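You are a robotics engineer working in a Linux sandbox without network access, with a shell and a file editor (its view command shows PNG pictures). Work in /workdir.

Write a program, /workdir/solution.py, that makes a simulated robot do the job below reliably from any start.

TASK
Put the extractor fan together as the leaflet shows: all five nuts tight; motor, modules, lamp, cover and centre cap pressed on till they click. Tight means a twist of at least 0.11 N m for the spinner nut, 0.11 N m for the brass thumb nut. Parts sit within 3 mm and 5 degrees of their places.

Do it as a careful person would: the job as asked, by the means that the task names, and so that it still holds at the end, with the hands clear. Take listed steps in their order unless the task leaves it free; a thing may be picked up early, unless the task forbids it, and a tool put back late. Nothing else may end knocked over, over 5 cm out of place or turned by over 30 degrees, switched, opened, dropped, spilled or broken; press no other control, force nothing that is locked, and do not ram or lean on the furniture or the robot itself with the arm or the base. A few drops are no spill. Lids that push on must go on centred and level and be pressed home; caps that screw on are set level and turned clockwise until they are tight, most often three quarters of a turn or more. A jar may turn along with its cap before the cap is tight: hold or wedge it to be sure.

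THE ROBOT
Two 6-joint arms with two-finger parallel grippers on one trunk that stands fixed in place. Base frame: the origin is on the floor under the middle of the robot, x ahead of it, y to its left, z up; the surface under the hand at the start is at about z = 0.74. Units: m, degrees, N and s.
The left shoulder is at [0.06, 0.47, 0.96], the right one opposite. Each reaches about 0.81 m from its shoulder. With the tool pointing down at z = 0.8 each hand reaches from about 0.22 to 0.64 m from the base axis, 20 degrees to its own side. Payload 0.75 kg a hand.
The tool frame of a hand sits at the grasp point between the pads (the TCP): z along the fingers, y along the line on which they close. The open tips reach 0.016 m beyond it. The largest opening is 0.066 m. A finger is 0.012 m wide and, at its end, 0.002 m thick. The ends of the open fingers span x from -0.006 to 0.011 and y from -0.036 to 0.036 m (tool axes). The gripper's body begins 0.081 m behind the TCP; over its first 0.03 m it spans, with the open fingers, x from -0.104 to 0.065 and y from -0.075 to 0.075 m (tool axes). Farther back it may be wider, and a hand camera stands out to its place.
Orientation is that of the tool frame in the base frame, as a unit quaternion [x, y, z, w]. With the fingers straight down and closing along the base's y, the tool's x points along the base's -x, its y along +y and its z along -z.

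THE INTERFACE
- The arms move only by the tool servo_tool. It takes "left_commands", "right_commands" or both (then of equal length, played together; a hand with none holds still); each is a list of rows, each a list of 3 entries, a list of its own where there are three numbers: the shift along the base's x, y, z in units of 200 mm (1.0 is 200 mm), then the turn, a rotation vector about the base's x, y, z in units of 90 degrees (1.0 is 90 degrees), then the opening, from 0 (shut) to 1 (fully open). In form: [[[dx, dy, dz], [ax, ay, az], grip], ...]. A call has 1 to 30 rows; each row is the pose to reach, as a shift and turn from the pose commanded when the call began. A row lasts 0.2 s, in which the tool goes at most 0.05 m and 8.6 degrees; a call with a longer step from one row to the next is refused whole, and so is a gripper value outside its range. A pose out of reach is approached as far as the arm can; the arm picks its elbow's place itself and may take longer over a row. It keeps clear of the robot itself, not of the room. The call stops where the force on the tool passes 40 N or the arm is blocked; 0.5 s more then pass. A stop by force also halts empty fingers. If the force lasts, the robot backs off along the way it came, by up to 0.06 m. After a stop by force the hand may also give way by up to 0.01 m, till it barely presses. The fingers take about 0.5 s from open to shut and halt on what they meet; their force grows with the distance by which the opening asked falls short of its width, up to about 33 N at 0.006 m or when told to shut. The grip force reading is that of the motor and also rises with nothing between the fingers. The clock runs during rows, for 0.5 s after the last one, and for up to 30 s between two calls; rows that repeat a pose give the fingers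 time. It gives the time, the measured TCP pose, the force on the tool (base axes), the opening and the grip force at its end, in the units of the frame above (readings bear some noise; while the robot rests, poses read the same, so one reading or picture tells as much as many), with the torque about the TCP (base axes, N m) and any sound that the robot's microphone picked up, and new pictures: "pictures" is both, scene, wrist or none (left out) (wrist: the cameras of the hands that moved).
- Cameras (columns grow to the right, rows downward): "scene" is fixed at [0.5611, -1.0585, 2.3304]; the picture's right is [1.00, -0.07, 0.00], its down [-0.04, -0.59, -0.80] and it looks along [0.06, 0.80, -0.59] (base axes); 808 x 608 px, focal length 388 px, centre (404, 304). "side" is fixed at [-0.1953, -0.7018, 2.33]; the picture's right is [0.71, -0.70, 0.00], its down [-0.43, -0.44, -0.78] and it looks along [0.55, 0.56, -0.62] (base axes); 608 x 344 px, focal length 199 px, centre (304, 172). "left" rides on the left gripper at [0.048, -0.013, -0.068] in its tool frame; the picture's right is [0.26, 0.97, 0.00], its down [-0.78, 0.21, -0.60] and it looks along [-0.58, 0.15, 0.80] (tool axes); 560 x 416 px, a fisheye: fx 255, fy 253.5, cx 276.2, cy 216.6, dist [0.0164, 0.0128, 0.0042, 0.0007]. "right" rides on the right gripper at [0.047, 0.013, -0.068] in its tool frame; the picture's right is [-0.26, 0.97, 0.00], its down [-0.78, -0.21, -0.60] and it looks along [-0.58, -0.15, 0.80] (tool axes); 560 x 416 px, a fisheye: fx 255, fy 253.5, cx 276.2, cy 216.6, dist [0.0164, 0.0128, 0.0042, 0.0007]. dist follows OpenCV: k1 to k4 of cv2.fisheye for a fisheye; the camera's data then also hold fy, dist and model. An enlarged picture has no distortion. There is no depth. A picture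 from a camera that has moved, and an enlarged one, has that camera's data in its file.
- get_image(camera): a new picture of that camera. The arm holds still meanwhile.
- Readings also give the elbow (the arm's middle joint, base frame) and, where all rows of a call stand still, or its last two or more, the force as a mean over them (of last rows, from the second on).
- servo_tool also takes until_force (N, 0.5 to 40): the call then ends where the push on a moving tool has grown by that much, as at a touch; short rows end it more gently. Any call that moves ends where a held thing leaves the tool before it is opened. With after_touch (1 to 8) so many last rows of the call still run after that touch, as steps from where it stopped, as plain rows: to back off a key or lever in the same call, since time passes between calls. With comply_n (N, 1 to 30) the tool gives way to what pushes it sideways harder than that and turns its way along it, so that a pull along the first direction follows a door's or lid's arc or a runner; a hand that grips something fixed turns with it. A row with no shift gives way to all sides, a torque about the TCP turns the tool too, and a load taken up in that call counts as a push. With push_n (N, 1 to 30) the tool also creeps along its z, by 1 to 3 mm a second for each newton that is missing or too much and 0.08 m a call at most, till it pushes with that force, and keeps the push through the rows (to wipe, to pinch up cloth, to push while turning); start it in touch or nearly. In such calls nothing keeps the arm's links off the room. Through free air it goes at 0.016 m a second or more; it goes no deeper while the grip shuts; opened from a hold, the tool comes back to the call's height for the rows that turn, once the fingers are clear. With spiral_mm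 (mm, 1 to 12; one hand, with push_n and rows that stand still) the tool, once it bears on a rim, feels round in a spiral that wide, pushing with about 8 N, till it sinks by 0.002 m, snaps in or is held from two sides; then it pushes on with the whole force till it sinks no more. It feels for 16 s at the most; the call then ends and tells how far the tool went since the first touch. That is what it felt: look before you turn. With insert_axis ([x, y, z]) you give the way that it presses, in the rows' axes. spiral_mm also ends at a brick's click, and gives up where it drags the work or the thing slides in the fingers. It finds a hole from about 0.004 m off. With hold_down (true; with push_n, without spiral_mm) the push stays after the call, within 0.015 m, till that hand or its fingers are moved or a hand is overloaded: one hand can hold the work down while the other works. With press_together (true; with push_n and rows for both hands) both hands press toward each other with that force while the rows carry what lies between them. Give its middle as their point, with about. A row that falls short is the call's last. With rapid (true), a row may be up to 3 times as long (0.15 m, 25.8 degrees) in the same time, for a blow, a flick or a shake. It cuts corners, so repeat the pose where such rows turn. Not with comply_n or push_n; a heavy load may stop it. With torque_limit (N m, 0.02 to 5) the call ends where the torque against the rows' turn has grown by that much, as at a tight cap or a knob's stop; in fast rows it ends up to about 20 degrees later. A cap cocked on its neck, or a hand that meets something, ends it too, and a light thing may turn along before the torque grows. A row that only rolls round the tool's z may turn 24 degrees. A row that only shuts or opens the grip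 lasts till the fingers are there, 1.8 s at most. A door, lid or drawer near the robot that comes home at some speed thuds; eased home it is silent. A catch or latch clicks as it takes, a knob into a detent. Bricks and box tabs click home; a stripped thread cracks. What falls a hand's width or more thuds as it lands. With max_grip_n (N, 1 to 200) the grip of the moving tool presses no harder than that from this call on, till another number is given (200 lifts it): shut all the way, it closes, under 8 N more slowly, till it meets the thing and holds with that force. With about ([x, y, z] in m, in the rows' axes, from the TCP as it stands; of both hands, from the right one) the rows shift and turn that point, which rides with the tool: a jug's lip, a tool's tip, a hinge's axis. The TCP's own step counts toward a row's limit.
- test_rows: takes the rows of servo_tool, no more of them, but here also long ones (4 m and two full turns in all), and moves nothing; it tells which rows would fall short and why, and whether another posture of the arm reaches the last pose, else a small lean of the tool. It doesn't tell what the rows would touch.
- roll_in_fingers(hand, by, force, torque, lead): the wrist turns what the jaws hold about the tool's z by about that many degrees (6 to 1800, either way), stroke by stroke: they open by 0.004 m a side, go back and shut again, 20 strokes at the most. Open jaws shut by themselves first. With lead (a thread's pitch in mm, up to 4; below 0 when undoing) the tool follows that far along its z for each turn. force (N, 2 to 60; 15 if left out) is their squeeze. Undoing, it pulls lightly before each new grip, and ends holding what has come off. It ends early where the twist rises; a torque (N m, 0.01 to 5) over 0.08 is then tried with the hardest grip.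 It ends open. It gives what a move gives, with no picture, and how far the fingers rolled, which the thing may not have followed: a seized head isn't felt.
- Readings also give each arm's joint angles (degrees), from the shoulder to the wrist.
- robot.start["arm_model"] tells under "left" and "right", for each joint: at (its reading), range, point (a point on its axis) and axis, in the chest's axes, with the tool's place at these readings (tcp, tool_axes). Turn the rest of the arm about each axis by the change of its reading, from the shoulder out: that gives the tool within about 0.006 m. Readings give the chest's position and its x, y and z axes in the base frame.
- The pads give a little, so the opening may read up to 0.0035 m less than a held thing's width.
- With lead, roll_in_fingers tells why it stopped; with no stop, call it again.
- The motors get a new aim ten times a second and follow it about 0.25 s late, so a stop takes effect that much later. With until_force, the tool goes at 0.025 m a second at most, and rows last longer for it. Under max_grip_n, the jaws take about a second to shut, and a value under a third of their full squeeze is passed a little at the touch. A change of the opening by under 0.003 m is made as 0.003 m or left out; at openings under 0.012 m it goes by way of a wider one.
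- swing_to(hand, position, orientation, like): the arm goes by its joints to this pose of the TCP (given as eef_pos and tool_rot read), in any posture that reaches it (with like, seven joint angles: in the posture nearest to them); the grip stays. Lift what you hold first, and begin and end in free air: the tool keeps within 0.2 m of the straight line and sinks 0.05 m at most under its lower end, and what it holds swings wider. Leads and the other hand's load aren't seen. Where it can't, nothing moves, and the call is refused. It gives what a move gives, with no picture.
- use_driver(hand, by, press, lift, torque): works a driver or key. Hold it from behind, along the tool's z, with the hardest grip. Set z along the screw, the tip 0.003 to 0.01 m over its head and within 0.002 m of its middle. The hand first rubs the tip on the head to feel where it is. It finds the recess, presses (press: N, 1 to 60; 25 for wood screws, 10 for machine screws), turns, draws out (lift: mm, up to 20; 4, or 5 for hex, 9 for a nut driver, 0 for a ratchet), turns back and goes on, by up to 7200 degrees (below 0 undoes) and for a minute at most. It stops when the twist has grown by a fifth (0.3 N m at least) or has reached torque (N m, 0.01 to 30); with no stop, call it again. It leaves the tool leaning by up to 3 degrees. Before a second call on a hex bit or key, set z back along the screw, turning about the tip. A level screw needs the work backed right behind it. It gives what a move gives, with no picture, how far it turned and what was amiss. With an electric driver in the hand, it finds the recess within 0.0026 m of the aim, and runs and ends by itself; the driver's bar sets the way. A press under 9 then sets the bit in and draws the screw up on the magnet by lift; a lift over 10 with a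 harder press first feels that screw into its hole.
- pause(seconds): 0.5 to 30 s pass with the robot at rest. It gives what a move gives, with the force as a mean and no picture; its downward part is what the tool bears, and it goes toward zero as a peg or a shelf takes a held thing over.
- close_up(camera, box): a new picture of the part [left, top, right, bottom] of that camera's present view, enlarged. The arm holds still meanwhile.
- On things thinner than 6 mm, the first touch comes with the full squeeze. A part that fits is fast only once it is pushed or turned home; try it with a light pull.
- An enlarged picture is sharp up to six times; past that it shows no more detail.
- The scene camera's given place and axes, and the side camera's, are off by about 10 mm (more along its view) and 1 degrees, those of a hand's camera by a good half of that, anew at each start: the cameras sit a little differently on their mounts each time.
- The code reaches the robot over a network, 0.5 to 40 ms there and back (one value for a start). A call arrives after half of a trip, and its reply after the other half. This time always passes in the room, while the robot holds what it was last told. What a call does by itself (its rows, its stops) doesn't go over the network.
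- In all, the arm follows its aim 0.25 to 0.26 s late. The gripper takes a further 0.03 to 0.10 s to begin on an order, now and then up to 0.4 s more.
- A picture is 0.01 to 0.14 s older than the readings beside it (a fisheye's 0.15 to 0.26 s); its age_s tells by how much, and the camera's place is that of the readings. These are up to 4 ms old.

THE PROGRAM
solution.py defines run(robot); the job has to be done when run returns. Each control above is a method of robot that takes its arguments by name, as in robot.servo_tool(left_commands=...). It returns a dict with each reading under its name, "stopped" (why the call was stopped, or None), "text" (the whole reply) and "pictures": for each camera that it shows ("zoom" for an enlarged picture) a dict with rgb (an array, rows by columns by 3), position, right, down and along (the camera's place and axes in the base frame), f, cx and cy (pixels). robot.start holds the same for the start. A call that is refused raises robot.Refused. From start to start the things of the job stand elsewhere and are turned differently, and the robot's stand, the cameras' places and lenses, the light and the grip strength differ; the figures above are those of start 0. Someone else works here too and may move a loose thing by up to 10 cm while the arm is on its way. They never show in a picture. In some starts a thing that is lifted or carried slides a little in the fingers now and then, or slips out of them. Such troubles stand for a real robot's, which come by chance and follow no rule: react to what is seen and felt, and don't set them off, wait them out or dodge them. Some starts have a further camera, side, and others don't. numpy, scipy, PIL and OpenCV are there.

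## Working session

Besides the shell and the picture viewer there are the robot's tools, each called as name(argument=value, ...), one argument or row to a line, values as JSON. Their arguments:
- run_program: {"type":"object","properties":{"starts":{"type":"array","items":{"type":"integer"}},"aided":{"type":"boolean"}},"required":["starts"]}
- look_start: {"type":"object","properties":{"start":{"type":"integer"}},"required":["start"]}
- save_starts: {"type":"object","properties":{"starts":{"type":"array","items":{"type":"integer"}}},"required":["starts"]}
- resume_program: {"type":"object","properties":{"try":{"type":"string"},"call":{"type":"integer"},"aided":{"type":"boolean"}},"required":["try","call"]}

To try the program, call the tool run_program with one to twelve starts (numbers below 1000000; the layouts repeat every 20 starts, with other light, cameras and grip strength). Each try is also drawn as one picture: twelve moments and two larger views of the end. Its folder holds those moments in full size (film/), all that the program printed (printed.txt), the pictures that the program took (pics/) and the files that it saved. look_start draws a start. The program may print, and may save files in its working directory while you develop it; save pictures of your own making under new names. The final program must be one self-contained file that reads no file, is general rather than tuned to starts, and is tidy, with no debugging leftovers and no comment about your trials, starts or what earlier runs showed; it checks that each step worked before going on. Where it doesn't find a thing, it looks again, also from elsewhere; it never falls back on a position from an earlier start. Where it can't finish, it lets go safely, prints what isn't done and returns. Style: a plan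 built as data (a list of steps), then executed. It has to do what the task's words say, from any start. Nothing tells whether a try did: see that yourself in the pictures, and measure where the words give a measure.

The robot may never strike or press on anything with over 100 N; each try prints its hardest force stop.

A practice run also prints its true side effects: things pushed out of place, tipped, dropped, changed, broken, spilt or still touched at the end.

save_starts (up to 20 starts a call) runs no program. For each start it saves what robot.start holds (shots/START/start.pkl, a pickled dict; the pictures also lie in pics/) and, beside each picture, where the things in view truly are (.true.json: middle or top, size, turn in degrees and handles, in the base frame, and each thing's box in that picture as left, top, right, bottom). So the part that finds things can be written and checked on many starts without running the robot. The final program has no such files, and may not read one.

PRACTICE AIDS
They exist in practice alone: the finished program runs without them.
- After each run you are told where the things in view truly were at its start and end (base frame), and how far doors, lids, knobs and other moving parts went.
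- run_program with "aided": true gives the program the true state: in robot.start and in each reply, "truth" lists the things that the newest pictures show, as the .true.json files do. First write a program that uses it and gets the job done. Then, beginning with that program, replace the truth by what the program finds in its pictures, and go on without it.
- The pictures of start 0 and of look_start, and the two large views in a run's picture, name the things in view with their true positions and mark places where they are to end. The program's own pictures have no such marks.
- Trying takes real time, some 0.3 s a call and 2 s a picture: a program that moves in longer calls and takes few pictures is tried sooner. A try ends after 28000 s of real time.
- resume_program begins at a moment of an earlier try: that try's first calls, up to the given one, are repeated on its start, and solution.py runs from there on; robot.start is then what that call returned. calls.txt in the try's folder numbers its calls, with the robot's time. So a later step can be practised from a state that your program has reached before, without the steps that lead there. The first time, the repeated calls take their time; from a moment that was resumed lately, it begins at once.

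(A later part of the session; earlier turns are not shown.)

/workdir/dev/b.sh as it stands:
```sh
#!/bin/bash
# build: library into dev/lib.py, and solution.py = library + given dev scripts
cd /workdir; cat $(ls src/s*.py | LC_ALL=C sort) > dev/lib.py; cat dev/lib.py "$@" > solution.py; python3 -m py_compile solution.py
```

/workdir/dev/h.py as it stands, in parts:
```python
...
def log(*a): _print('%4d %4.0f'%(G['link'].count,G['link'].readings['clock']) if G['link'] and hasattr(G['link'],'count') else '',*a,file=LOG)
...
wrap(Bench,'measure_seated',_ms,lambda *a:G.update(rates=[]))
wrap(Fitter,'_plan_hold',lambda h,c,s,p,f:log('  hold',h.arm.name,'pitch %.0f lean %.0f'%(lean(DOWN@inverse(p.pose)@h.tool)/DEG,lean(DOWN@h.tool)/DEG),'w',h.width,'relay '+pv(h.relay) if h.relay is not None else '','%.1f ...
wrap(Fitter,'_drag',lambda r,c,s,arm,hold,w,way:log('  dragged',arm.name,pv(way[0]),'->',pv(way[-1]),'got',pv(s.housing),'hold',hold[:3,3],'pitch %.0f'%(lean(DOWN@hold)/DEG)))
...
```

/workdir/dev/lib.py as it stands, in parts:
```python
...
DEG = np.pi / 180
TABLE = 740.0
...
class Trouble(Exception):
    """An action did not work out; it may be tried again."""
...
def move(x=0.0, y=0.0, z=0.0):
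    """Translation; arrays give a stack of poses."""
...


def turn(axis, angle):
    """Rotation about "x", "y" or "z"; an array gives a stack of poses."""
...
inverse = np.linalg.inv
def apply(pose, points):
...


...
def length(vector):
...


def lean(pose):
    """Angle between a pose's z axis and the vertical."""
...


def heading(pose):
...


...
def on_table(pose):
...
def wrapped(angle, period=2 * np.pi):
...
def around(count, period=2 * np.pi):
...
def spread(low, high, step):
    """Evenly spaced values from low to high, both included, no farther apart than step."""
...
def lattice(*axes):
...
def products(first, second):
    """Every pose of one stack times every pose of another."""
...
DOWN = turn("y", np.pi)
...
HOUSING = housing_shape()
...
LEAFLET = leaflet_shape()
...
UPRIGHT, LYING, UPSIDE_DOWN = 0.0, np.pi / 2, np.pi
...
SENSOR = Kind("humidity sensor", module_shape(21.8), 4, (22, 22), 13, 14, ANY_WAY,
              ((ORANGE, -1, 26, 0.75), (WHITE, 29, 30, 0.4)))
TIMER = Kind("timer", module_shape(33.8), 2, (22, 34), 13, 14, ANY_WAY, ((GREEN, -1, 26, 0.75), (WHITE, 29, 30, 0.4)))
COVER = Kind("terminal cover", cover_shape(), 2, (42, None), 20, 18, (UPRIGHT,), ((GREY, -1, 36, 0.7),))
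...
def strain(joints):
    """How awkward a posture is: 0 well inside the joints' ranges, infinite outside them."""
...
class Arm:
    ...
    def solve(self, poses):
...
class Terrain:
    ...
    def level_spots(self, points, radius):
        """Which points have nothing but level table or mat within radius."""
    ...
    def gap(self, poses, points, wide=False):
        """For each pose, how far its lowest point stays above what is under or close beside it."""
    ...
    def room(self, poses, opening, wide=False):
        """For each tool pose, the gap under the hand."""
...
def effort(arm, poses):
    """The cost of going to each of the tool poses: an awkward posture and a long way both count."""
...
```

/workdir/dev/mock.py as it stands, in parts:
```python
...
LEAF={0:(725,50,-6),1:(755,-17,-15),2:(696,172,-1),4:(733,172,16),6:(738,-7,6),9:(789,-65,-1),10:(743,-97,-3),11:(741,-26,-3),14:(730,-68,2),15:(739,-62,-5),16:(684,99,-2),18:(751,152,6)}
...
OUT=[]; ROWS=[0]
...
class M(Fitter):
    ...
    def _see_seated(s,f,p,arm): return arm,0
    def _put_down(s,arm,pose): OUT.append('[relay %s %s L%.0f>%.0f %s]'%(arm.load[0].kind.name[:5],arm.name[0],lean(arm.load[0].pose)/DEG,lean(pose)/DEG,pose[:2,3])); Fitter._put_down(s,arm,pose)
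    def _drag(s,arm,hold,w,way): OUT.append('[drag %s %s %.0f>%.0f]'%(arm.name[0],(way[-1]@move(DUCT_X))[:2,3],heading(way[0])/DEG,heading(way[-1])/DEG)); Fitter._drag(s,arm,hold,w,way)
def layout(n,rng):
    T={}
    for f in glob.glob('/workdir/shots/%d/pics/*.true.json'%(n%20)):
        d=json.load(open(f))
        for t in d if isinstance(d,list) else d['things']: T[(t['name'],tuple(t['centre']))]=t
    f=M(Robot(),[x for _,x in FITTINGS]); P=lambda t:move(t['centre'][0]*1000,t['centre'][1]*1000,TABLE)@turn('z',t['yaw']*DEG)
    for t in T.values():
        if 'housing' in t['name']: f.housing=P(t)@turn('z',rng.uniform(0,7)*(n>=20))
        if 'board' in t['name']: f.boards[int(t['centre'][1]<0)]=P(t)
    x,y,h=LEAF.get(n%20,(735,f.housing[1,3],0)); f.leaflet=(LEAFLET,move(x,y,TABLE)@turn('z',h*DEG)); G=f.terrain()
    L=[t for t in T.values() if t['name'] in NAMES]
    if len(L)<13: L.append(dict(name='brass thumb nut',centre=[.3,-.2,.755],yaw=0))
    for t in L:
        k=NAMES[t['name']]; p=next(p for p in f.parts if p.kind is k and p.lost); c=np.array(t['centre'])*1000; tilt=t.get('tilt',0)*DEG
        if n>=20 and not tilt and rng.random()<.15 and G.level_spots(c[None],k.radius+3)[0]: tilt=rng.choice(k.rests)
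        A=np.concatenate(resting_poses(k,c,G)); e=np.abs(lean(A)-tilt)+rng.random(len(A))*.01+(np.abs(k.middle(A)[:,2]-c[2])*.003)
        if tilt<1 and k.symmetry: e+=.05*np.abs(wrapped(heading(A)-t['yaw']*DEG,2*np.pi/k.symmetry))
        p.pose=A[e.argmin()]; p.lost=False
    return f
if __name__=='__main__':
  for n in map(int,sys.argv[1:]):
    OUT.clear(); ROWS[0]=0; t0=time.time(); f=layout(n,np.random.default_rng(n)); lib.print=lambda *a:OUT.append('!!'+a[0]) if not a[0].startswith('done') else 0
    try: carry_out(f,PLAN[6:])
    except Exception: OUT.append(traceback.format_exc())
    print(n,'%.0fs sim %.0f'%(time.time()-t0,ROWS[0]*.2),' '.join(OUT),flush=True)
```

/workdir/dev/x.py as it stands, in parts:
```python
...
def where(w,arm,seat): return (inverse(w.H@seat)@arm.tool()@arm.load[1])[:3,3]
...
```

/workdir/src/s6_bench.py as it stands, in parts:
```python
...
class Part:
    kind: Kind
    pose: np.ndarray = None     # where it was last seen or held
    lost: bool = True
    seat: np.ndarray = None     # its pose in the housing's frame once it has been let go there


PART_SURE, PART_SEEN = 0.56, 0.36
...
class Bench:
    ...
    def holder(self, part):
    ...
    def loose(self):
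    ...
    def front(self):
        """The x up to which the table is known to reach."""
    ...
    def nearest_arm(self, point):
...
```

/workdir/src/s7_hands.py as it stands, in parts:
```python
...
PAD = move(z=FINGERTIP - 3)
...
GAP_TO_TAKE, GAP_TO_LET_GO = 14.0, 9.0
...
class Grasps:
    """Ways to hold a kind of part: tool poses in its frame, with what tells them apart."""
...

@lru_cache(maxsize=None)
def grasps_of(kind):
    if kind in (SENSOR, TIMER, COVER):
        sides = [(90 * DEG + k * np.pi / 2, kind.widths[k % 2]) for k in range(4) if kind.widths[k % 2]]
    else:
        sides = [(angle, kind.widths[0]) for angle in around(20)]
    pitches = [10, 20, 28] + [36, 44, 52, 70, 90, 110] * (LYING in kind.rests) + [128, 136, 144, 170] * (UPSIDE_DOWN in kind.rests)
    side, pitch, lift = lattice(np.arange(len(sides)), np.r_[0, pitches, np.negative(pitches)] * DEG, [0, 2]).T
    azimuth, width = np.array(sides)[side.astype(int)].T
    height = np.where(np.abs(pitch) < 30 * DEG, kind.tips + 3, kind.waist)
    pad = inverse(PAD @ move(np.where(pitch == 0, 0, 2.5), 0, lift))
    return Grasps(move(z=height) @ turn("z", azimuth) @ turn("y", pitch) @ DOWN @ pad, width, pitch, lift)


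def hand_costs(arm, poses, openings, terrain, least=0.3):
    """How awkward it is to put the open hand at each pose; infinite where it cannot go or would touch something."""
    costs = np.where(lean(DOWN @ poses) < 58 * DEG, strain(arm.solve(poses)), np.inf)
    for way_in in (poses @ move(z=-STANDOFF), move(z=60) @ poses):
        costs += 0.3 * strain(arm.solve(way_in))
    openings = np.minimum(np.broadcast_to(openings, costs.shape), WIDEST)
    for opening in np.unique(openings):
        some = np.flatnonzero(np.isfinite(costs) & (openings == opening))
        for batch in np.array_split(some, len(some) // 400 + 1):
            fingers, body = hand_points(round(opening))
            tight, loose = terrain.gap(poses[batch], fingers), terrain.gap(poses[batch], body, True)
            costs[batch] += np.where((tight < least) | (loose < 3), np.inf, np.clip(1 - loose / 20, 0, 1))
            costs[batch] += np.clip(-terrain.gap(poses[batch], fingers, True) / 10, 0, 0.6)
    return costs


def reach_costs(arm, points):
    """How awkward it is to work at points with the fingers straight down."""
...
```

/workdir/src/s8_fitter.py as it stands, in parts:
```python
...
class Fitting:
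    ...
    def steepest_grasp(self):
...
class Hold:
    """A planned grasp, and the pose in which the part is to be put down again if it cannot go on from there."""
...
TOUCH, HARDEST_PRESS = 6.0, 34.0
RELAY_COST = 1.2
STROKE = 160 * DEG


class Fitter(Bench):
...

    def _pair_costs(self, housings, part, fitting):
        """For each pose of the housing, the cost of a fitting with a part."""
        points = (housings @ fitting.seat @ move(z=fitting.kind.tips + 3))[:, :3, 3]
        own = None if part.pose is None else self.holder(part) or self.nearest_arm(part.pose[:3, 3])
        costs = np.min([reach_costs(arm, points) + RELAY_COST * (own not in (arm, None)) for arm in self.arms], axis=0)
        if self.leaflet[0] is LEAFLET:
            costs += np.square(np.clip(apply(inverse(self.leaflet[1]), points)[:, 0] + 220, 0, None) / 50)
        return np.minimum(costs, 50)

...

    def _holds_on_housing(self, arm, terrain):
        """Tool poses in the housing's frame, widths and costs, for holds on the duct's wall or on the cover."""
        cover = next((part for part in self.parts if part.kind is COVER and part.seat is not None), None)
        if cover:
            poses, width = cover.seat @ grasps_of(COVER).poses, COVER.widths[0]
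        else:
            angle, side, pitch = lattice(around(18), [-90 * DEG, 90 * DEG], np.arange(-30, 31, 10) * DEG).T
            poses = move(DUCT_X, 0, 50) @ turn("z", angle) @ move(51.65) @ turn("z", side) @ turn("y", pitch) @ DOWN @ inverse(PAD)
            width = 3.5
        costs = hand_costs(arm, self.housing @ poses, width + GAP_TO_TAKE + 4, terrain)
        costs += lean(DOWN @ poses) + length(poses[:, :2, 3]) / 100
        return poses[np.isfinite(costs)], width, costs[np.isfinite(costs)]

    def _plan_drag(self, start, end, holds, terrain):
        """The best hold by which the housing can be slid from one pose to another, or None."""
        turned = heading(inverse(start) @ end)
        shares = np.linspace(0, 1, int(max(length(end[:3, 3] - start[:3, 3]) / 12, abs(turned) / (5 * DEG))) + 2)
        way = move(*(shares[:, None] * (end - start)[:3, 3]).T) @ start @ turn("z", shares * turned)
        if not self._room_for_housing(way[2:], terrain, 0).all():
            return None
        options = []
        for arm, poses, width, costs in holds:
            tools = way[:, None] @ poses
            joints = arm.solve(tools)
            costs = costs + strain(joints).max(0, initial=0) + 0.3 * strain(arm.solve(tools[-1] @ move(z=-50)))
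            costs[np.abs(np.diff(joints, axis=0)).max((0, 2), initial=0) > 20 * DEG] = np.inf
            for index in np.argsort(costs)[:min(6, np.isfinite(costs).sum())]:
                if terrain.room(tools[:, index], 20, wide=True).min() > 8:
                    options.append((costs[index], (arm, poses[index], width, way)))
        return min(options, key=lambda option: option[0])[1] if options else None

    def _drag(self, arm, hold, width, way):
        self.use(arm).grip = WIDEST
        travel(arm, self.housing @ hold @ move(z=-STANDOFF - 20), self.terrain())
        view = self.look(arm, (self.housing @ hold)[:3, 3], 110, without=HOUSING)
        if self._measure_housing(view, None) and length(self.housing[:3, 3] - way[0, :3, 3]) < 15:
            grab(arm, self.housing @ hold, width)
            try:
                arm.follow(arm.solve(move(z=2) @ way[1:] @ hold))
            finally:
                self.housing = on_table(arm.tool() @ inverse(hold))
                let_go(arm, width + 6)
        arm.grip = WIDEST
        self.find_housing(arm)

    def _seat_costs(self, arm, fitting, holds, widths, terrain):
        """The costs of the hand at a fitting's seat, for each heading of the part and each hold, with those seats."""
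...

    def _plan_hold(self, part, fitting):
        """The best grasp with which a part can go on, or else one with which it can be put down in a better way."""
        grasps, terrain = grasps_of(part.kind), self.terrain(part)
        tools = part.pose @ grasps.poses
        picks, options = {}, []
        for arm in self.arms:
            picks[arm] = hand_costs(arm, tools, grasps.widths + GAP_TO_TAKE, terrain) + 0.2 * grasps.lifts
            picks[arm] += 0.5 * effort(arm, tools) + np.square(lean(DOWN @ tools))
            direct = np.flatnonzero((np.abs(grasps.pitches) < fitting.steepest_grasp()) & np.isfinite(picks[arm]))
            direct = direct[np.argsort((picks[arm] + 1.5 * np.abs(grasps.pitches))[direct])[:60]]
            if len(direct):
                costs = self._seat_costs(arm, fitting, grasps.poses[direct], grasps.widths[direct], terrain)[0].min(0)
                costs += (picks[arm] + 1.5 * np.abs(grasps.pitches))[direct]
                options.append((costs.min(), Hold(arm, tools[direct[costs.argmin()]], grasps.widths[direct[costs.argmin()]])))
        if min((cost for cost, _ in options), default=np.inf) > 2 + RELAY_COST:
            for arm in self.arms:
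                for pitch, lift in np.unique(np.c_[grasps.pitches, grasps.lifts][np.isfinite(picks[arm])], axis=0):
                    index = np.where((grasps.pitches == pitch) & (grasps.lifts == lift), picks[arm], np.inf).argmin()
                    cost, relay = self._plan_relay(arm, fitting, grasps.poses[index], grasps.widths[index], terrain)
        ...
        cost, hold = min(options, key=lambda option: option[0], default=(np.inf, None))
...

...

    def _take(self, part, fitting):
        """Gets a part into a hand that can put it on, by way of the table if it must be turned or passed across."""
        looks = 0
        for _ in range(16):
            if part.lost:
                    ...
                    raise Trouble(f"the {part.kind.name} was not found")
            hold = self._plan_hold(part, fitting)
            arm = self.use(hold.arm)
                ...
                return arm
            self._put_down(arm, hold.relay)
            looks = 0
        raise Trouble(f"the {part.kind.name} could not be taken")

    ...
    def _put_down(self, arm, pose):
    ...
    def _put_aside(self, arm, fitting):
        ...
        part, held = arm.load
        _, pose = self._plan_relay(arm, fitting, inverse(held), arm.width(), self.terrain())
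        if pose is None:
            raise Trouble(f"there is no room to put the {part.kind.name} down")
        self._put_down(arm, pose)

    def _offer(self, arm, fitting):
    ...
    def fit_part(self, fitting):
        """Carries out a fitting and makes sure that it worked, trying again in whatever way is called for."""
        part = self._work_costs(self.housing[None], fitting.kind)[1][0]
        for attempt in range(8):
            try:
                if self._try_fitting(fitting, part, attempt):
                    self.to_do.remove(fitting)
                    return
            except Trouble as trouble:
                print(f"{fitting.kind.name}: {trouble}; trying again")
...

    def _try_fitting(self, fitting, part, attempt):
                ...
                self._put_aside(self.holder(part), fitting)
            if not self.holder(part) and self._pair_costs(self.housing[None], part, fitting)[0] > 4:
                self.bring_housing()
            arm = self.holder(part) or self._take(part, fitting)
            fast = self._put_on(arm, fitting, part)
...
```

View /workdir/pics/a.png

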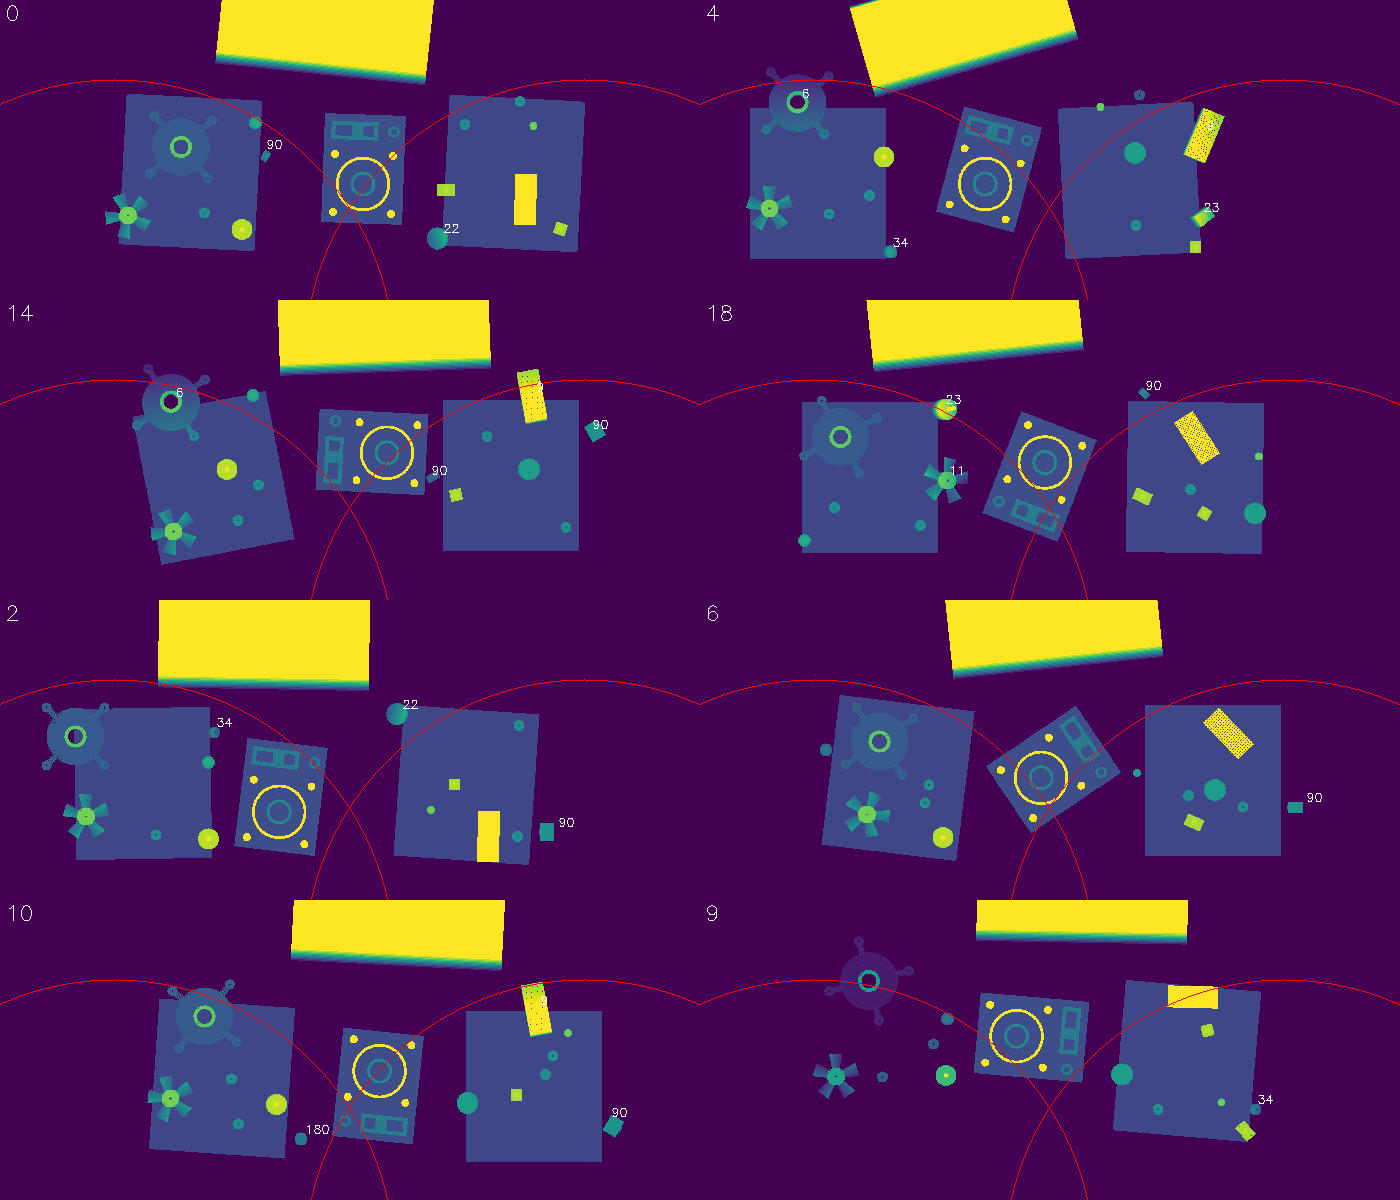

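```bash
cd /workdir; python3 - <<'E'
p='src/s7_hands.py'; s=open(p).read()
a=s.index("@lru_cache(maxsize=None)\ndef grasps_of"); b=s.index("def hand_costs")
s=s[:a]+'''@lru_cache(maxsize=None)
def grasps_of(kind):
    """Holds on the sides at several pitches and, for a part that may lie, holds on its two ends."""
    if kind in (SENSOR, TIMER, COVER):
        sides = [(90 * DEG + k * np.pi / 2, kind.widths[k % 2]) for k in range(4) if kind.widths[k % 2]]
    else:
        sides = [(angle, kind.widths[0]) for angle in around(20)]
    pitches = [10, 20, 28] + [36, 44, 52, 70, 90, 110] * (LYING in kind.rests) + [128, 136, 144, 170] * (UPSIDE_DOWN in kind.rests)
    rows = lattice(np.arange(len(sides)), np.r_[0, pitches, np.negative(pitches)] * DEG, [0, 2], [0])
    if LYING in kind.rests and kind.height < 40:
        rows = np.r_[rows, lattice(np.arange(len(sides)), [LYING], [0], [-90 * DEG, 90 * DEG])]
    side, pitch, lift, roll = rows.T
    azimuth, width = np.array(sides)[side.astype(int)].T
    height = np.where(np.abs(pitch) < 30 * DEG, kind.tips + 3, np.where(roll, kind.height / 2, kind.waist))
    pad = inverse(PAD @ move(np.where(pitch == 0, 0, 2.5), 0, lift))
    poses = move(z=height) @ turn("z", azimuth) @ turn("y", pitch) @ turn("z", roll) @ DOWN @ pad
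    return Grasps(poses, np.where(roll, kind.height, width), pitch, lift)


'''+s[b:]
open(p,'w').write(s)

p='src/s8_fitter.py'; s=open(p).read()
a=s.index("    def _pair_costs"); b=s.index("    def _holds_on_housing")
s=s[:a]+'''    def _free_spots(self, terrain, radius):
        """Points on the table and on the mats with level room around them."""
        spots = lattice(np.arange(self.front() + radius - 10, 560, 20), np.arange(-560, 561, 20), [0.0])
        spots[:, 2] = terrain.height(spots)
        return spots[terrain.level_spots(spots, radius)]

    def _handover_costs(self, housings):
        """For each pose of the housing, the cost of passing a part to the other hand by way of the table."""
        spots = self._free_spots(self.terrain(HOUSING), 38)
        costs = RELAY_COST + sum(reach_costs(arm, spots) for arm in self.arms)
        spots, costs = spots[np.isfinite(costs)], costs[np.isfinite(costs)]
        return np.where(off_plate(housings, spots) > 55, costs, NO_HANDOVER).min(1, initial=NO_HANDOVER)

    def _work_costs(self, housings, fittings):
        """For each pose of the housing, the cost of the fittings; also the part that is best for the first of them."""
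        handover, total, chosen = self._handover_costs(housings), 0.0, {}
        for kind in {fitting.kind for fitting in fittings}:
            seats = np.array([fitting.seat for fitting in fittings if fitting.kind is kind])
            points = (housings @ (seats @ move(z=kind.tips + 3))[:, None])[..., :3, 3]
            reach = {arm: reach_costs(arm, points) for arm in self.arms}
            crowding = np.square(np.clip(apply(inverse(self.leaflet[1]), points)[..., 0] + 220, 0, None) / 50)
            table = {}
            for part in self.parts:
                if part.kind is kind and not part.done:
                    own = self.holder(part) or part.pose is not None and self.nearest_arm(part.pose[:3, 3])
                    costs = np.min([reach[arm] + handover * (own not in (arm, False)) for arm in self.arms], axis=0)
                    table[part] = np.minimum(costs, 20) + crowding * (self.leaflet[0] is LEAFLET)
            orders = list(permutations(table, len(seats)))
            costs = np.array([sum(table[part][index] for index, part in enumerate(order)) for order in orders])
            total, chosen[kind] = total + costs.min(0), orders[costs[:, 0].argmin()][0]
        return total, chosen[fittings[0].kind]

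    def bring_housing(self, count=None):
        """Slides the housing to where the arms reach the seats of the next fittings well."""
        for _ in range(5):
            others = self.terrain(HOUSING)
            poses, distances, way_to = self._slides(others)
            costs = self._work_costs(poses, self.to_do[:count])[0] + distances / 500 + 0.5 * (distances > 0)
            costs += 0.2 * self._work_costs(poses, self.to_do)[0] if count else 0
            for part in self.loose():
                costs += 0.6 * np.clip(1 - (off_plate(poses, part.pose[None, :3, 3])[:, 0] - part.kind.core) / 35, 0, 1)
            drag = self._plan_drag(way_to(costs.argmin()), others) if distances[costs.argmin()] else None
            if drag is None:
                return
            self._drag(*drag)

    def _room_for_housing(self, poses, terrain, margin):
        plate = lattice(spread(-108 - margin, 108 + margin, 9), spread(-80 - margin, 80 + margin, 9), [0])
        rim = plate[(np.abs(plate[:, :2]) > [108 + margin - 1, 80 + margin - 1]).any(1)]
        free = (terrain.gap(poses, rim) > -2) & (apply(poses, rim)[..., 0].min(1) > self.front() + margin - 15)
        return free & (off_plate(poses, np.reshape([part.pose[:3, 3] for part in self.loose()], (-1, 3))) > 0).all(1)

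    def _slides(self, terrain):
        """The poses that the housing can be slid to, how far off they are, and a function that gives the way to one."""
        here = on_table(self.housing)
        axes = [np.union1d(np.arange(0, low - now, -15), np.arange(0, high - now, 15)) for now, low, high in
                ((here[0, 3], min(280, here[0, 3] - 1), 520), (here[1, 3], -330, 330))] + [around(36)]
        nodes = lattice(*axes)
        poses = move(nodes[:, 0], nodes[:, 1]) @ here @ turn("z", nodes[:, 2])
        grid = np.arange(len(nodes)).reshape([len(axis) for axis in axes])
        beside = np.array([np.roll(grid, step, (0, 1, 2)).ravel() for step in lattice(*[[-1, 0, 1]] * 3) if step.any()])
        changes = nodes[beside] - nodes
        roomy, free = (self._room_for_housing(poses, terrain, margin) for margin in (12, 1))
        steps = np.hypot(length(changes[..., :2]), 110 * wrapped(changes[..., 2]))
        steps *= np.where(free & (length(changes[..., :2]) < 25), np.where(roomy, 1, 6), np.inf)
        distances = np.where(length(nodes) == 0, 0, np.inf)
        for _ in range(45):
            distances = np.minimum(distances, (distances[beside] + steps).min(0))
        reached = np.flatnonzero(np.isfinite(distances))

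        def way_to(index):
            way = [reached[index]]
            while distances[way[-1]] > 0:
                way.append(beside[(distances[beside[:, way[-1]]] + steps[:, way[-1]]).argmin(), way[-1]])
            x, y, angle = nodes[way[::-1]].T
            way = np.pad(np.repeat(np.c_[x, y, np.unwrap(angle)], 2, axis=0), ((3, 3), (0, 0)), "edge")
            x, y, angle = np.mean([way[k:len(way) - 4 + k] for k in range(5)], axis=0).T
            return move(x, y) @ here @ turn("z", angle)

        return poses[reached], distances[reached], way_to

'''+s[b:]
a=s.index("    def _plan_drag"); b=s.index("    def _drag(")
s=s[:a]+'''    def _plan_drag(self, way, terrain):
        """The hold by which the housing can best be slid along a way, or along the most of it; None if there is none."""
        options = []
        for arm in self.arms:
            poses, width, costs = self._holds_on_housing(arm, self.terrain())
            for pose, cost in zip(poses, costs):
                tools = way @ pose
                joints = arm.solve(tools)
                steps = strain(joints) + 0.3 * strain(arm.solve(tools @ move(z=-50)))
                steps[1:][np.abs(np.diff(joints, axis=0)).max(1) > 20 * DEG] = np.inf
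                steps[terrain.room(tools, 20, wide=True) < 8] = np.inf
                rest = np.arange(len(way))[::-1]
                totals = cost + np.maximum.accumulate(steps) + 3 * (rest > 0) + 0.3 * rest
                if totals.argmin() > 3 and np.isfinite(totals.min()):
                    options.append((totals.min(), (arm, pose, width, way[:totals.argmin() + 1])))
        return min(options, key=lambda option: option[0])[1] if options else None

'''+s[b:]
a=s.index("    def _plan_hold"); b=s.index("    def _take(")
s=s[:a]+'''    def _plan_hold(self, part, fitting, relays):
        """The best grasp with which a part can go on, or else one with which it can be put down in a better way."""
        grasps, terrain = grasps_of(part.kind), self.terrain(part)
        tools = part.pose @ grasps.poses
        picks, options = {}, []
        for arm in self.arms:
            picks[arm] = hand_costs(arm, tools, grasps.widths + GAP_TO_TAKE, terrain) + 0.2 * grasps.lifts
            picks[arm] += 0.5 * effort(arm, tools) + np.square(lean(DOWN @ tools))
            direct = np.flatnonzero((np.abs(grasps.pitches) < fitting.steepest_grasp()) & np.isfinite(picks[arm]))
            direct = direct[np.argsort((picks[arm] + 1.5 * np.abs(grasps.pitches))[direct])[:60]]
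            if len(direct):
                costs = self._seat_costs(arm, fitting, grasps.poses[direct], grasps.widths[direct], terrain)[0].min(0)
                costs += (picks[arm] + 1.5 * np.abs(grasps.pitches))[direct]
                options.append((costs.min(), Hold(arm, tools[direct[costs.argmin()]], grasps.widths[direct[costs.argmin()]])))
        detour = RELAY_COST + 2 + 4 * relays
        families = np.c_[grasps.pitches, grasps.lifts, grasps.widths]
        for rest in part.kind.rests:
            if min((cost for cost, _ in options), default=np.inf) < (np.inf if rest else detour):
                break
            for arm in self.arms:
                for family in np.unique(families[np.isfinite(picks[arm])], axis=0):
                    index = np.where((families == family).all(1), picks[arm], np.inf).argmin()
                    cost, relay = self._plan_relay(arm, fitting, grasps.poses[index], grasps.widths[index], rest, terrain)
                    options.append((cost + picks[arm][index] + detour, Hold(arm, tools[index], grasps.widths[index], relay)))
        cost, hold = min(options, key=lambda option: option[0], default=(np.inf, None))
        if np.isinf(cost):
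            raise Trouble(f"no hand can take the {part.kind.name}")
        return hold

    def _plan_relay(self, arm, fitting, hold, width, rest, terrain):
        """The cost and pose of the best way to put a held part down at a lean, so that it can be taken better from there.

        An upright part is to be taken from above by a hand that reaches its seat, any other one at a slant that turns it.
        """
        kind = fitting.kind
        below = np.arctan2(hold[1, 2], hold[0, 2]) - heading(np.eye(4))
        attitude = turn("y", rest) @ turn("z", -wrapped(below) + (wrapped(below, np.pi / 2) if kind.symmetry else 0))
        attitude = move(z=-apply(attitude, kind.hull)[:, 2].min()) @ attitude
        if lean(DOWN @ attitude @ hold) > 55 * DEG:
            return np.inf, None
        spots = self._free_spots(terrain, kind.radius + (24 if kind.radius < 40 else 8))
        middle = kind.middle(attitude)
        frames = products(move(*spots.T), turn("z", around(12)))
        poses = frames @ move(-middle[0], -middle[1]) @ attitude
        onward = frames @ move(z=middle[2] + 2) @ turn("y", 45 * DEG if rest else 0) @ turn("z", [[0], [np.pi]]) @ DOWN @ inverse(PAD)
        seat = (self.housing @ fitting.seat @ move(z=kind.tips + 3))[:3, 3]
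        best = (np.inf, None)
        for taker in [arm] if rest else self.arms:
            costs = strain(taker.solve(onward)).min(0) + 0.3 * effort(arm, poses @ hold) + np.square(lean(DOWN @ attitude @ hold))
            costs += np.repeat(reach_costs(taker, spots) + length(spots - seat) / 500, 12)
            costs += 0 if rest else min(reach_costs(taker, seat), 9)
            order = np.argsort(costs)[:min(np.isfinite(costs).sum(), 400)]
            costs = costs[order] + hand_costs(arm, poses[order] @ hold, width + GAP_TO_LET_GO, terrain)
            costs += np.min([hand_costs(taker, tools[order], kind.widths[0] + GAP_TO_TAKE, terrain) for tools in onward], axis=0)
            if len(order) and costs.min() < best[0]:
                best = (costs.min(), poses[order[costs.argmin()]])
        return best

'''+s[b:]
s=s.replace("below = np.arctan2(hold[1, 2], hold[0, 2]) - heading(np.eye(4))","below = np.arctan2(hold[1, 2], hold[0, 2])")
s=s.replace("-wrapped(below) + (wrapped(below, np.pi / 2) if kind.symmetry else 0)","(wrapped(below, np.pi / 2) if kind.symmetry else 0) - below")
s=s.replace("        looks = 0\n        for _ in range(16):","        looks = relays = 0\n        for _ in range(16):")
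s=s.replace("hold = self._plan_hold(part, fitting)","hold = self._plan_hold(part, fitting, relays)")
s=s.replace("""            self._put_down(arm, hold.relay)
            looks = 0
""","""            self._put_down(arm, hold.relay)
            looks, relays = 0, relays + 1
""")
s=s.replace("""        _, pose = self._plan_relay(arm, fitting, inverse(held), arm.width(), self.terrain())
        if pose is None:
            raise Trouble(f"there is no room to put the {part.kind.name} down")
        self._put_down(arm, pose)
""","""        for rest in part.kind.rests:
            _, pose = self._plan_relay(arm, fitting, inverse(held), arm.width(), rest, self.terrain())
            if pose is not None:
                return self._put_down(arm, pose)
        raise Trouble(f"there is no room to put the {part.kind.name} down")
""")
s=s.replace("""        part = self._work_costs(self.housing[None], fitting.kind)[1][0]
""","""        part = self._work_costs(self.housing[None], [other for other in self.to_do if other.kind is fitting.kind])[1]
""")
s=s.replace("""                    self.to_do.remove(fitting)
""","""                    self.to_do.remove(fitting)
                    part.done = True
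""")
s=s.replace("""            if not self.holder(part) and self._pair_costs(self.housing[None], part, fitting)[0] > 4:
                self.bring_housing()
""","""            if not self.holder(part) and self._work_costs(self.housing[None], [fitting])[0][0] > 4:
                self.bring_housing(1)
""")
s=s.replace("RELAY_COST = 1.2\nSTROKE = 160 * DEG\n",'''RELAY_COST, NO_HANDOVER = 1.2, 7.0
STROKE = 160 * DEG


def off_plate(housings, points):
    """For each pose of the housing, how far each point lies outside its base plate."""
    return length(np.clip(np.abs(apply(inverse(housings), points)[..., :2]) - [108, 80], 0, None))
''')
open(p,'w').write(s)
p='src/s6_bench.py'; s=open(p).read()
s=s.replace("""once it has been let go there
""","""once it has been let go there
    done: bool = False
""")
open(p,'w').write(s)
p='dev/h.py'; s=open(p).read()
s=s.replace("lambda h,c,s,p,f:log('  hold'","lambda h,c,s,p,f,n:log('  hold'")
open(p,'w').write(s)
p='dev/mock.py'; s=open(p).read()
s=s.replace("    x,y,h=LEAF","    if 0 not in f.boards: f.boards[0]=move(430,f.housing[1,3]+340,TABLE)\n    x,y,h=LEAF")
s=s.replace("lib.print=lambda *a:OUT.append('!!'+a[0]) if not a[0].startswith('done') else 0","lib.print=say")
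s=s.replace("if __name__","def say(t):\n    if not t.startswith('done'): OUT.append('!!'+t)\n    if sum(o.startswith('!!') for o in OUT)>2: raise KeyError\nif __name__")
s=s.replace("except Exception: OUT","except KeyError: OUT.append('FAILED')\n    except Exception: OUT")
s=s.replace("OUT.append('[relay %s","len(OUT)<40 or {}[0]; OUT.append('[relay %s")
open(p,'w').write(s)
E
dev/b.sh dev/h.py; cd dev; (timeout 300 python3 mock.py 0 2 6 10 > /tmp/m1.txt 2>&1 &) ; timeout 300 python3 mock.py 14 18 4 11 > /tmp/m2.txt 2>&1; sleep 5; cut -c1-700 /tmp/m1.txt /tmp/m2.txt
```

```text
0 9s sim 255 [drag r [338.  18.] -2>-92] motor:l r531 impel:l r531 spinn:l r531 lamp:r r441 humid:r r466 timer:r r495 termi:r r482 grill:l r531 thumb:l r451 [relay thumb l L90>90 [432. 223.]] [relay thumb l L90>0 [367. 220.]] thumb:l r521 thumb:r r484 thumb:r r543 centr:r r561
2 18s sim 291 [drag l [371.   5.] -7>-177] motor:l r560 impel:l r560 spinn:l r560 lamp:r r564 humid:r r519 [relay timer r L90>90 [ 326. -167.]] [relay timer r L90>0 [ 314. -140.]] timer:r r475 termi:r r494 grill:l r560 thumb:l r545 thumb:r r561 thumb:l r481 thumb:r r486 [relay centr r L22>0 [ 335. -140.]] centr:r r567
6 7s sim 238 [drag r [334.   8.] -56>-86] motor:l r537 impel:l r537 spinn:l r537 lamp:r r430 [relay humid r L90>0 [ 497. -260.]] humid:r r461 timer:r r495 termi:r/10 r480 grill:l r537 thumb:l r460 thumb:l r517 thumb:r r470 thumb:r r541 centr:r r551
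10 12s sim 286 [drag r [316. -11.] 174>-86] motor:l r545 impel:l r545 [relay spinn l L180>90 [297. 177.]] [relay spinn l L90>0 [363. 160.]] spinn:l r545 lamp:r r405 humid:r r435 [relay timer r L90>0 [ 411. -340.]] timer:r r469 termi:r/10 r454 grill:l r545 thumb:l r469 thumb:l r521 thumb:r r445 thumb:r r515 centr:r r525
14 15s sim 294 [drag r [457.   9.] 87>-51] [drag r [327.  16.] -51>-91] motor:l r526 impel:l r526 [relay spinn l L0>0 [360. 160.]] spinn:l r526 [relay lamp r L90>90 [ 309. -210.]] [relay lamp r L90>0 [ 315. -220.]] lamp:r r433 humid:r r458 [relay timer r L90>0 [ 448. -240.]] timer:r r488 termi:r/10 r474 grill:l r526 thumb:l r447 thumb:l r513 thumb:r r476 thumb:r r536 centr:r r554
18 14s sim 268 [drag l [338.  21.] 159>-91] [relay motor l L23>0 [328. 160.]] motor:l r528 impel:l r528 spinn:l r528 lamp:r r443 humid:r r469 timer:r r498 termi:r r485 grill:l r528 thumb:l r448 thumb:l r517 [relay thumb r L90>90 [ 364. -200.]] [relay thumb r L90>0 [ 318. -200.]] thumb:r r486 thumb:r r546 centr:r r564
4 44s sim 380 [drag l [351. 185.] -15>-5] motor:l r408 impel:l r408 [relay spinn l L34>0 [289.  60.]] spinn:l r408 [relay lamp r L0>0 [324.  60.]] lamp:l r527 [relay humid r L0>0 [292.  20.]] humid:l r498 [relay timer r L23>0 [277.  40.]] timer:l r473 [relay termi r L9>0 [295.  40.]] termi:l r484 grill:l r408 thumb:l r408 thumb:l r326 [relay thumb r L0>0 [267.  20.]] thumb:l r489 [relay thumb r L0>0 [307.  40.]] thumb:l r423 [relay centr r L0>0 [278.  20.]] centr:l r408
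11 10s sim 289 [drag r [325.  20.] 91>-89] motor:l r522 impel:l r522 spinn:l r522 lamp:r r436 [relay humid r L90>0 [ 261. -160.]] humid:r r463 timer:r r493 termi:r/10 r480 grill:l r522 thumb:l r444 [relay thumb l L90>90 [376. 214.]] [relay thumb l L90>0 [316. 220.]] thumb:l r507 thumb:r r479 thumb:r r541 centr:r r557
```

run_program(
  starts=[0,1],
)

```text
start 0: the program ran to its end; ended at 786 s after 492 calls; force stops 0; side effects: none; picture: runs/046_start0/film.png
truly, at the start (base frame, m): fan housing middle [0.442, -0.027, 0.779], turned -2.0 degrees; impeller middle [0.349, 0.444, 0.761], turned 164.0 degrees; fan grille middle [0.486, 0.338, 0.761], turned 177.0 degrees; fan motor middle [0.321, 0.216, 0.78], turned -125.0 degrees; spinner nut middle [0.534, 0.189, 0.758], turned 126.0 degrees; timer module middle [0.4, -0.192, 0.764], turned 178.0 degrees; humidity sensor middle [0.322, -0.421, 0.764], turned -19.0 degrees; pilot lamp middle [0.528, -0.367, 0.761], turned 161.0 degrees; terminal cover middle [0.381, -0.351, 0.767], turned -99.0 degrees; brass thumb nut middle [0.354, 0.291, 0.755], turned 48.0 degrees; brass thumb nut middle [0.468, 0.169, 0.75], turned 173.0 degrees; brass thumb nut middle [0.531, -0.23, 0.755], turned 30.0 degrees; brass thumb nut middle [0.577, -0.34, 0.755], turned -90.0 degrees; brass centre cap middle [0.303, -0.175, 0.752], turned 33.0 degrees; fan fittings board middle [0.433, -0.327, 0.744], turned -93.0 degrees; fan parts board middle [0.435, 0.319, 0.744], turned -93.0 degrees
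truly, at the end (base frame, m): fan housing middle [0.344, -0.02, 0.779], turned -91.0 degrees; impeller middle [0.344, 0.011, 0.789], turned 111.0 degrees; fan grille middle [0.345, 0.01, 0.816], turned 179.0 degrees; fan motor middle [0.344, 0.01, 0.778], turned -144.0 degrees; spinner nut middle [0.344, 0.01, 0.81], turned -69.0 degrees; timer module middle [0.384, -0.097, 0.765], turned -92.0 degrees; humidity sensor middle [0.334, -0.096, 0.765], turned -1.0 degrees; pilot lamp middle [0.284, -0.094, 0.762], turned -156.0 degrees; terminal cover middle [0.362, -0.096, 0.768], turned -92.0 degrees; brass thumb nut middle [0.288, 0.07, 0.815], turned -6.0 degrees; brass thumb nut middle [0.304, 0.147, 0.75], turned 90.0 degrees; brass thumb nut middle [0.531, -0.23, 0.755], turned 30.0 degrees; brass thumb nut middle [0.577, -0.34, 0.755], turned -90.0 degrees; brass centre cap middle [0.303, -0.175, 0.752], turned 33.0 degrees; fan fittings board middle [0.433, -0.327, 0.744], turned -93.0 degrees; fan parts board middle [0.435, 0.319, 0.744], turned -93.0 degrees
thumb nut: the left hand stopped: out of reach; trying again
thumb nut: the left hand stopped: out of reach; trying again
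thumb nut: the left hand stopped: out of reach; trying again
thumb nut: the left hand stopped: out of reach; trying again
thumb nut: the left hand stopped: out of reach; trying again
thumb nut: the left hand stopped: out of reach; trying again
thumb nut: the left hand stopped: out of reach; trying again
thumb nut: the left hand stopped: out of reach; trying again
tighten thumb nut 2: the thumb nut could not be fitted
thumb nut: the left hand stopped: out of reach; trying again
thumb nut: the left hand stopped: out of reach; trying again
thumb nut: the left hand stopped: out of reach; trying again
thumb nut: the left hand stopped: out of reach; trying again
thumb nut: the left hand stopped: out of reach; trying again
thumb nut: the left hand stopped: out of reach; trying again
thumb nut: the left hand stopped: out of reach; trying again
thumb nut: the left hand stopped: out of reach; trying again
tighten thumb nut 2: the thumb nut could not be fitted
not done: tighten thumb nut 2; tighten thumb nut 3; tighten thumb nut 4; press the centre cap on
END 785.9

start 1: the program ran to its end; ended at 1113 s after 677 calls; force stops 0; side effects: none; picture: runs/046_start1/film.png
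truly, at the start (base frame, m): fan housing middle [0.419, -0.113, 0.779], turned 32.0 degrees; impeller middle [0.465, 0.184, 0.761], turned 58.0 degrees; fan grille middle [0.547, 0.34, 0.761], turned -3.0 degrees; fan motor middle [0.291, 0.211, 0.78], turned -81.0 degrees; spinner nut middle [0.39, 0.379, 0.758], turned 103.0 degrees; timer module middle [0.367, -0.504, 0.764], turned -173.0 degrees; humidity sensor middle [0.47, -0.445, 0.764], turned 123.0 degrees; pilot lamp middle [0.477, -0.359, 0.761], turned -156.0 degrees; terminal cover middle [0.543, -0.404, 0.767], turned 20.0 degrees; brass thumb nut middle [0.557, 0.126, 0.75], turned -66.0 degrees; brass thumb nut middle [0.311, 0.147, 0.755], turned -117.0 degrees; brass thumb nut middle [0.465, -0.52, 0.755], turned -113.0 degrees; brass thumb nut middle [0.293, -0.474, 0.755], turned 146.0 degrees; brass centre cap middle [0.372, -0.314, 0.756], turned -166.0 degrees; fan fittings board middle [0.422, -0.414, 0.744], turned -86.0 degrees; fan parts board middle [0.398, 0.258, 0.744], turned -90.0 degrees
truly, at the end (base frame, m): fan housing middle [0.326, -0.017, 0.779], turned -80.0 degrees; impeller middle [0.321, 0.014, 0.789], turned 40.0 degrees; fan grille middle [0.321, 0.012, 0.816], turned -80.0 degrees; fan motor middle [0.32, 0.013, 0.778], turned -87.0 degrees; spinner nut middle [0.32, 0.013, 0.81], turned 123.0 degrees; humidity sensor middle [0.332, -0.093, 0.765], turned -171.0 degrees; pilot lamp middle [0.282, -0.102, 0.762], turned -86.0 degrees; terminal cover middle [0.359, -0.088, 0.768], turned 100.0 degrees; brass thumb nut middle [0.367, 0.08, 0.815], turned -87.0 degrees; brass thumb nut middle [0.253, 0.059, 0.815], turned -81.0 degrees; brass thumb nut middle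 [0.274, -0.055, 0.815], turned 4.0 degrees; brass thumb nut middle [0.388, -0.034, 0.815], turned -167.0 degrees; brass centre cap middle [0.321, 0.012, 0.83], turned -126.0 degrees; fan fittings board middle [0.422, -0.414, 0.744], turned -86.0 degrees; fan parts board middle [0.398, 0.258, 0.744], turned -90.0 degrees
impeller: the impeller did not go in; trying again
END 1113.0
```

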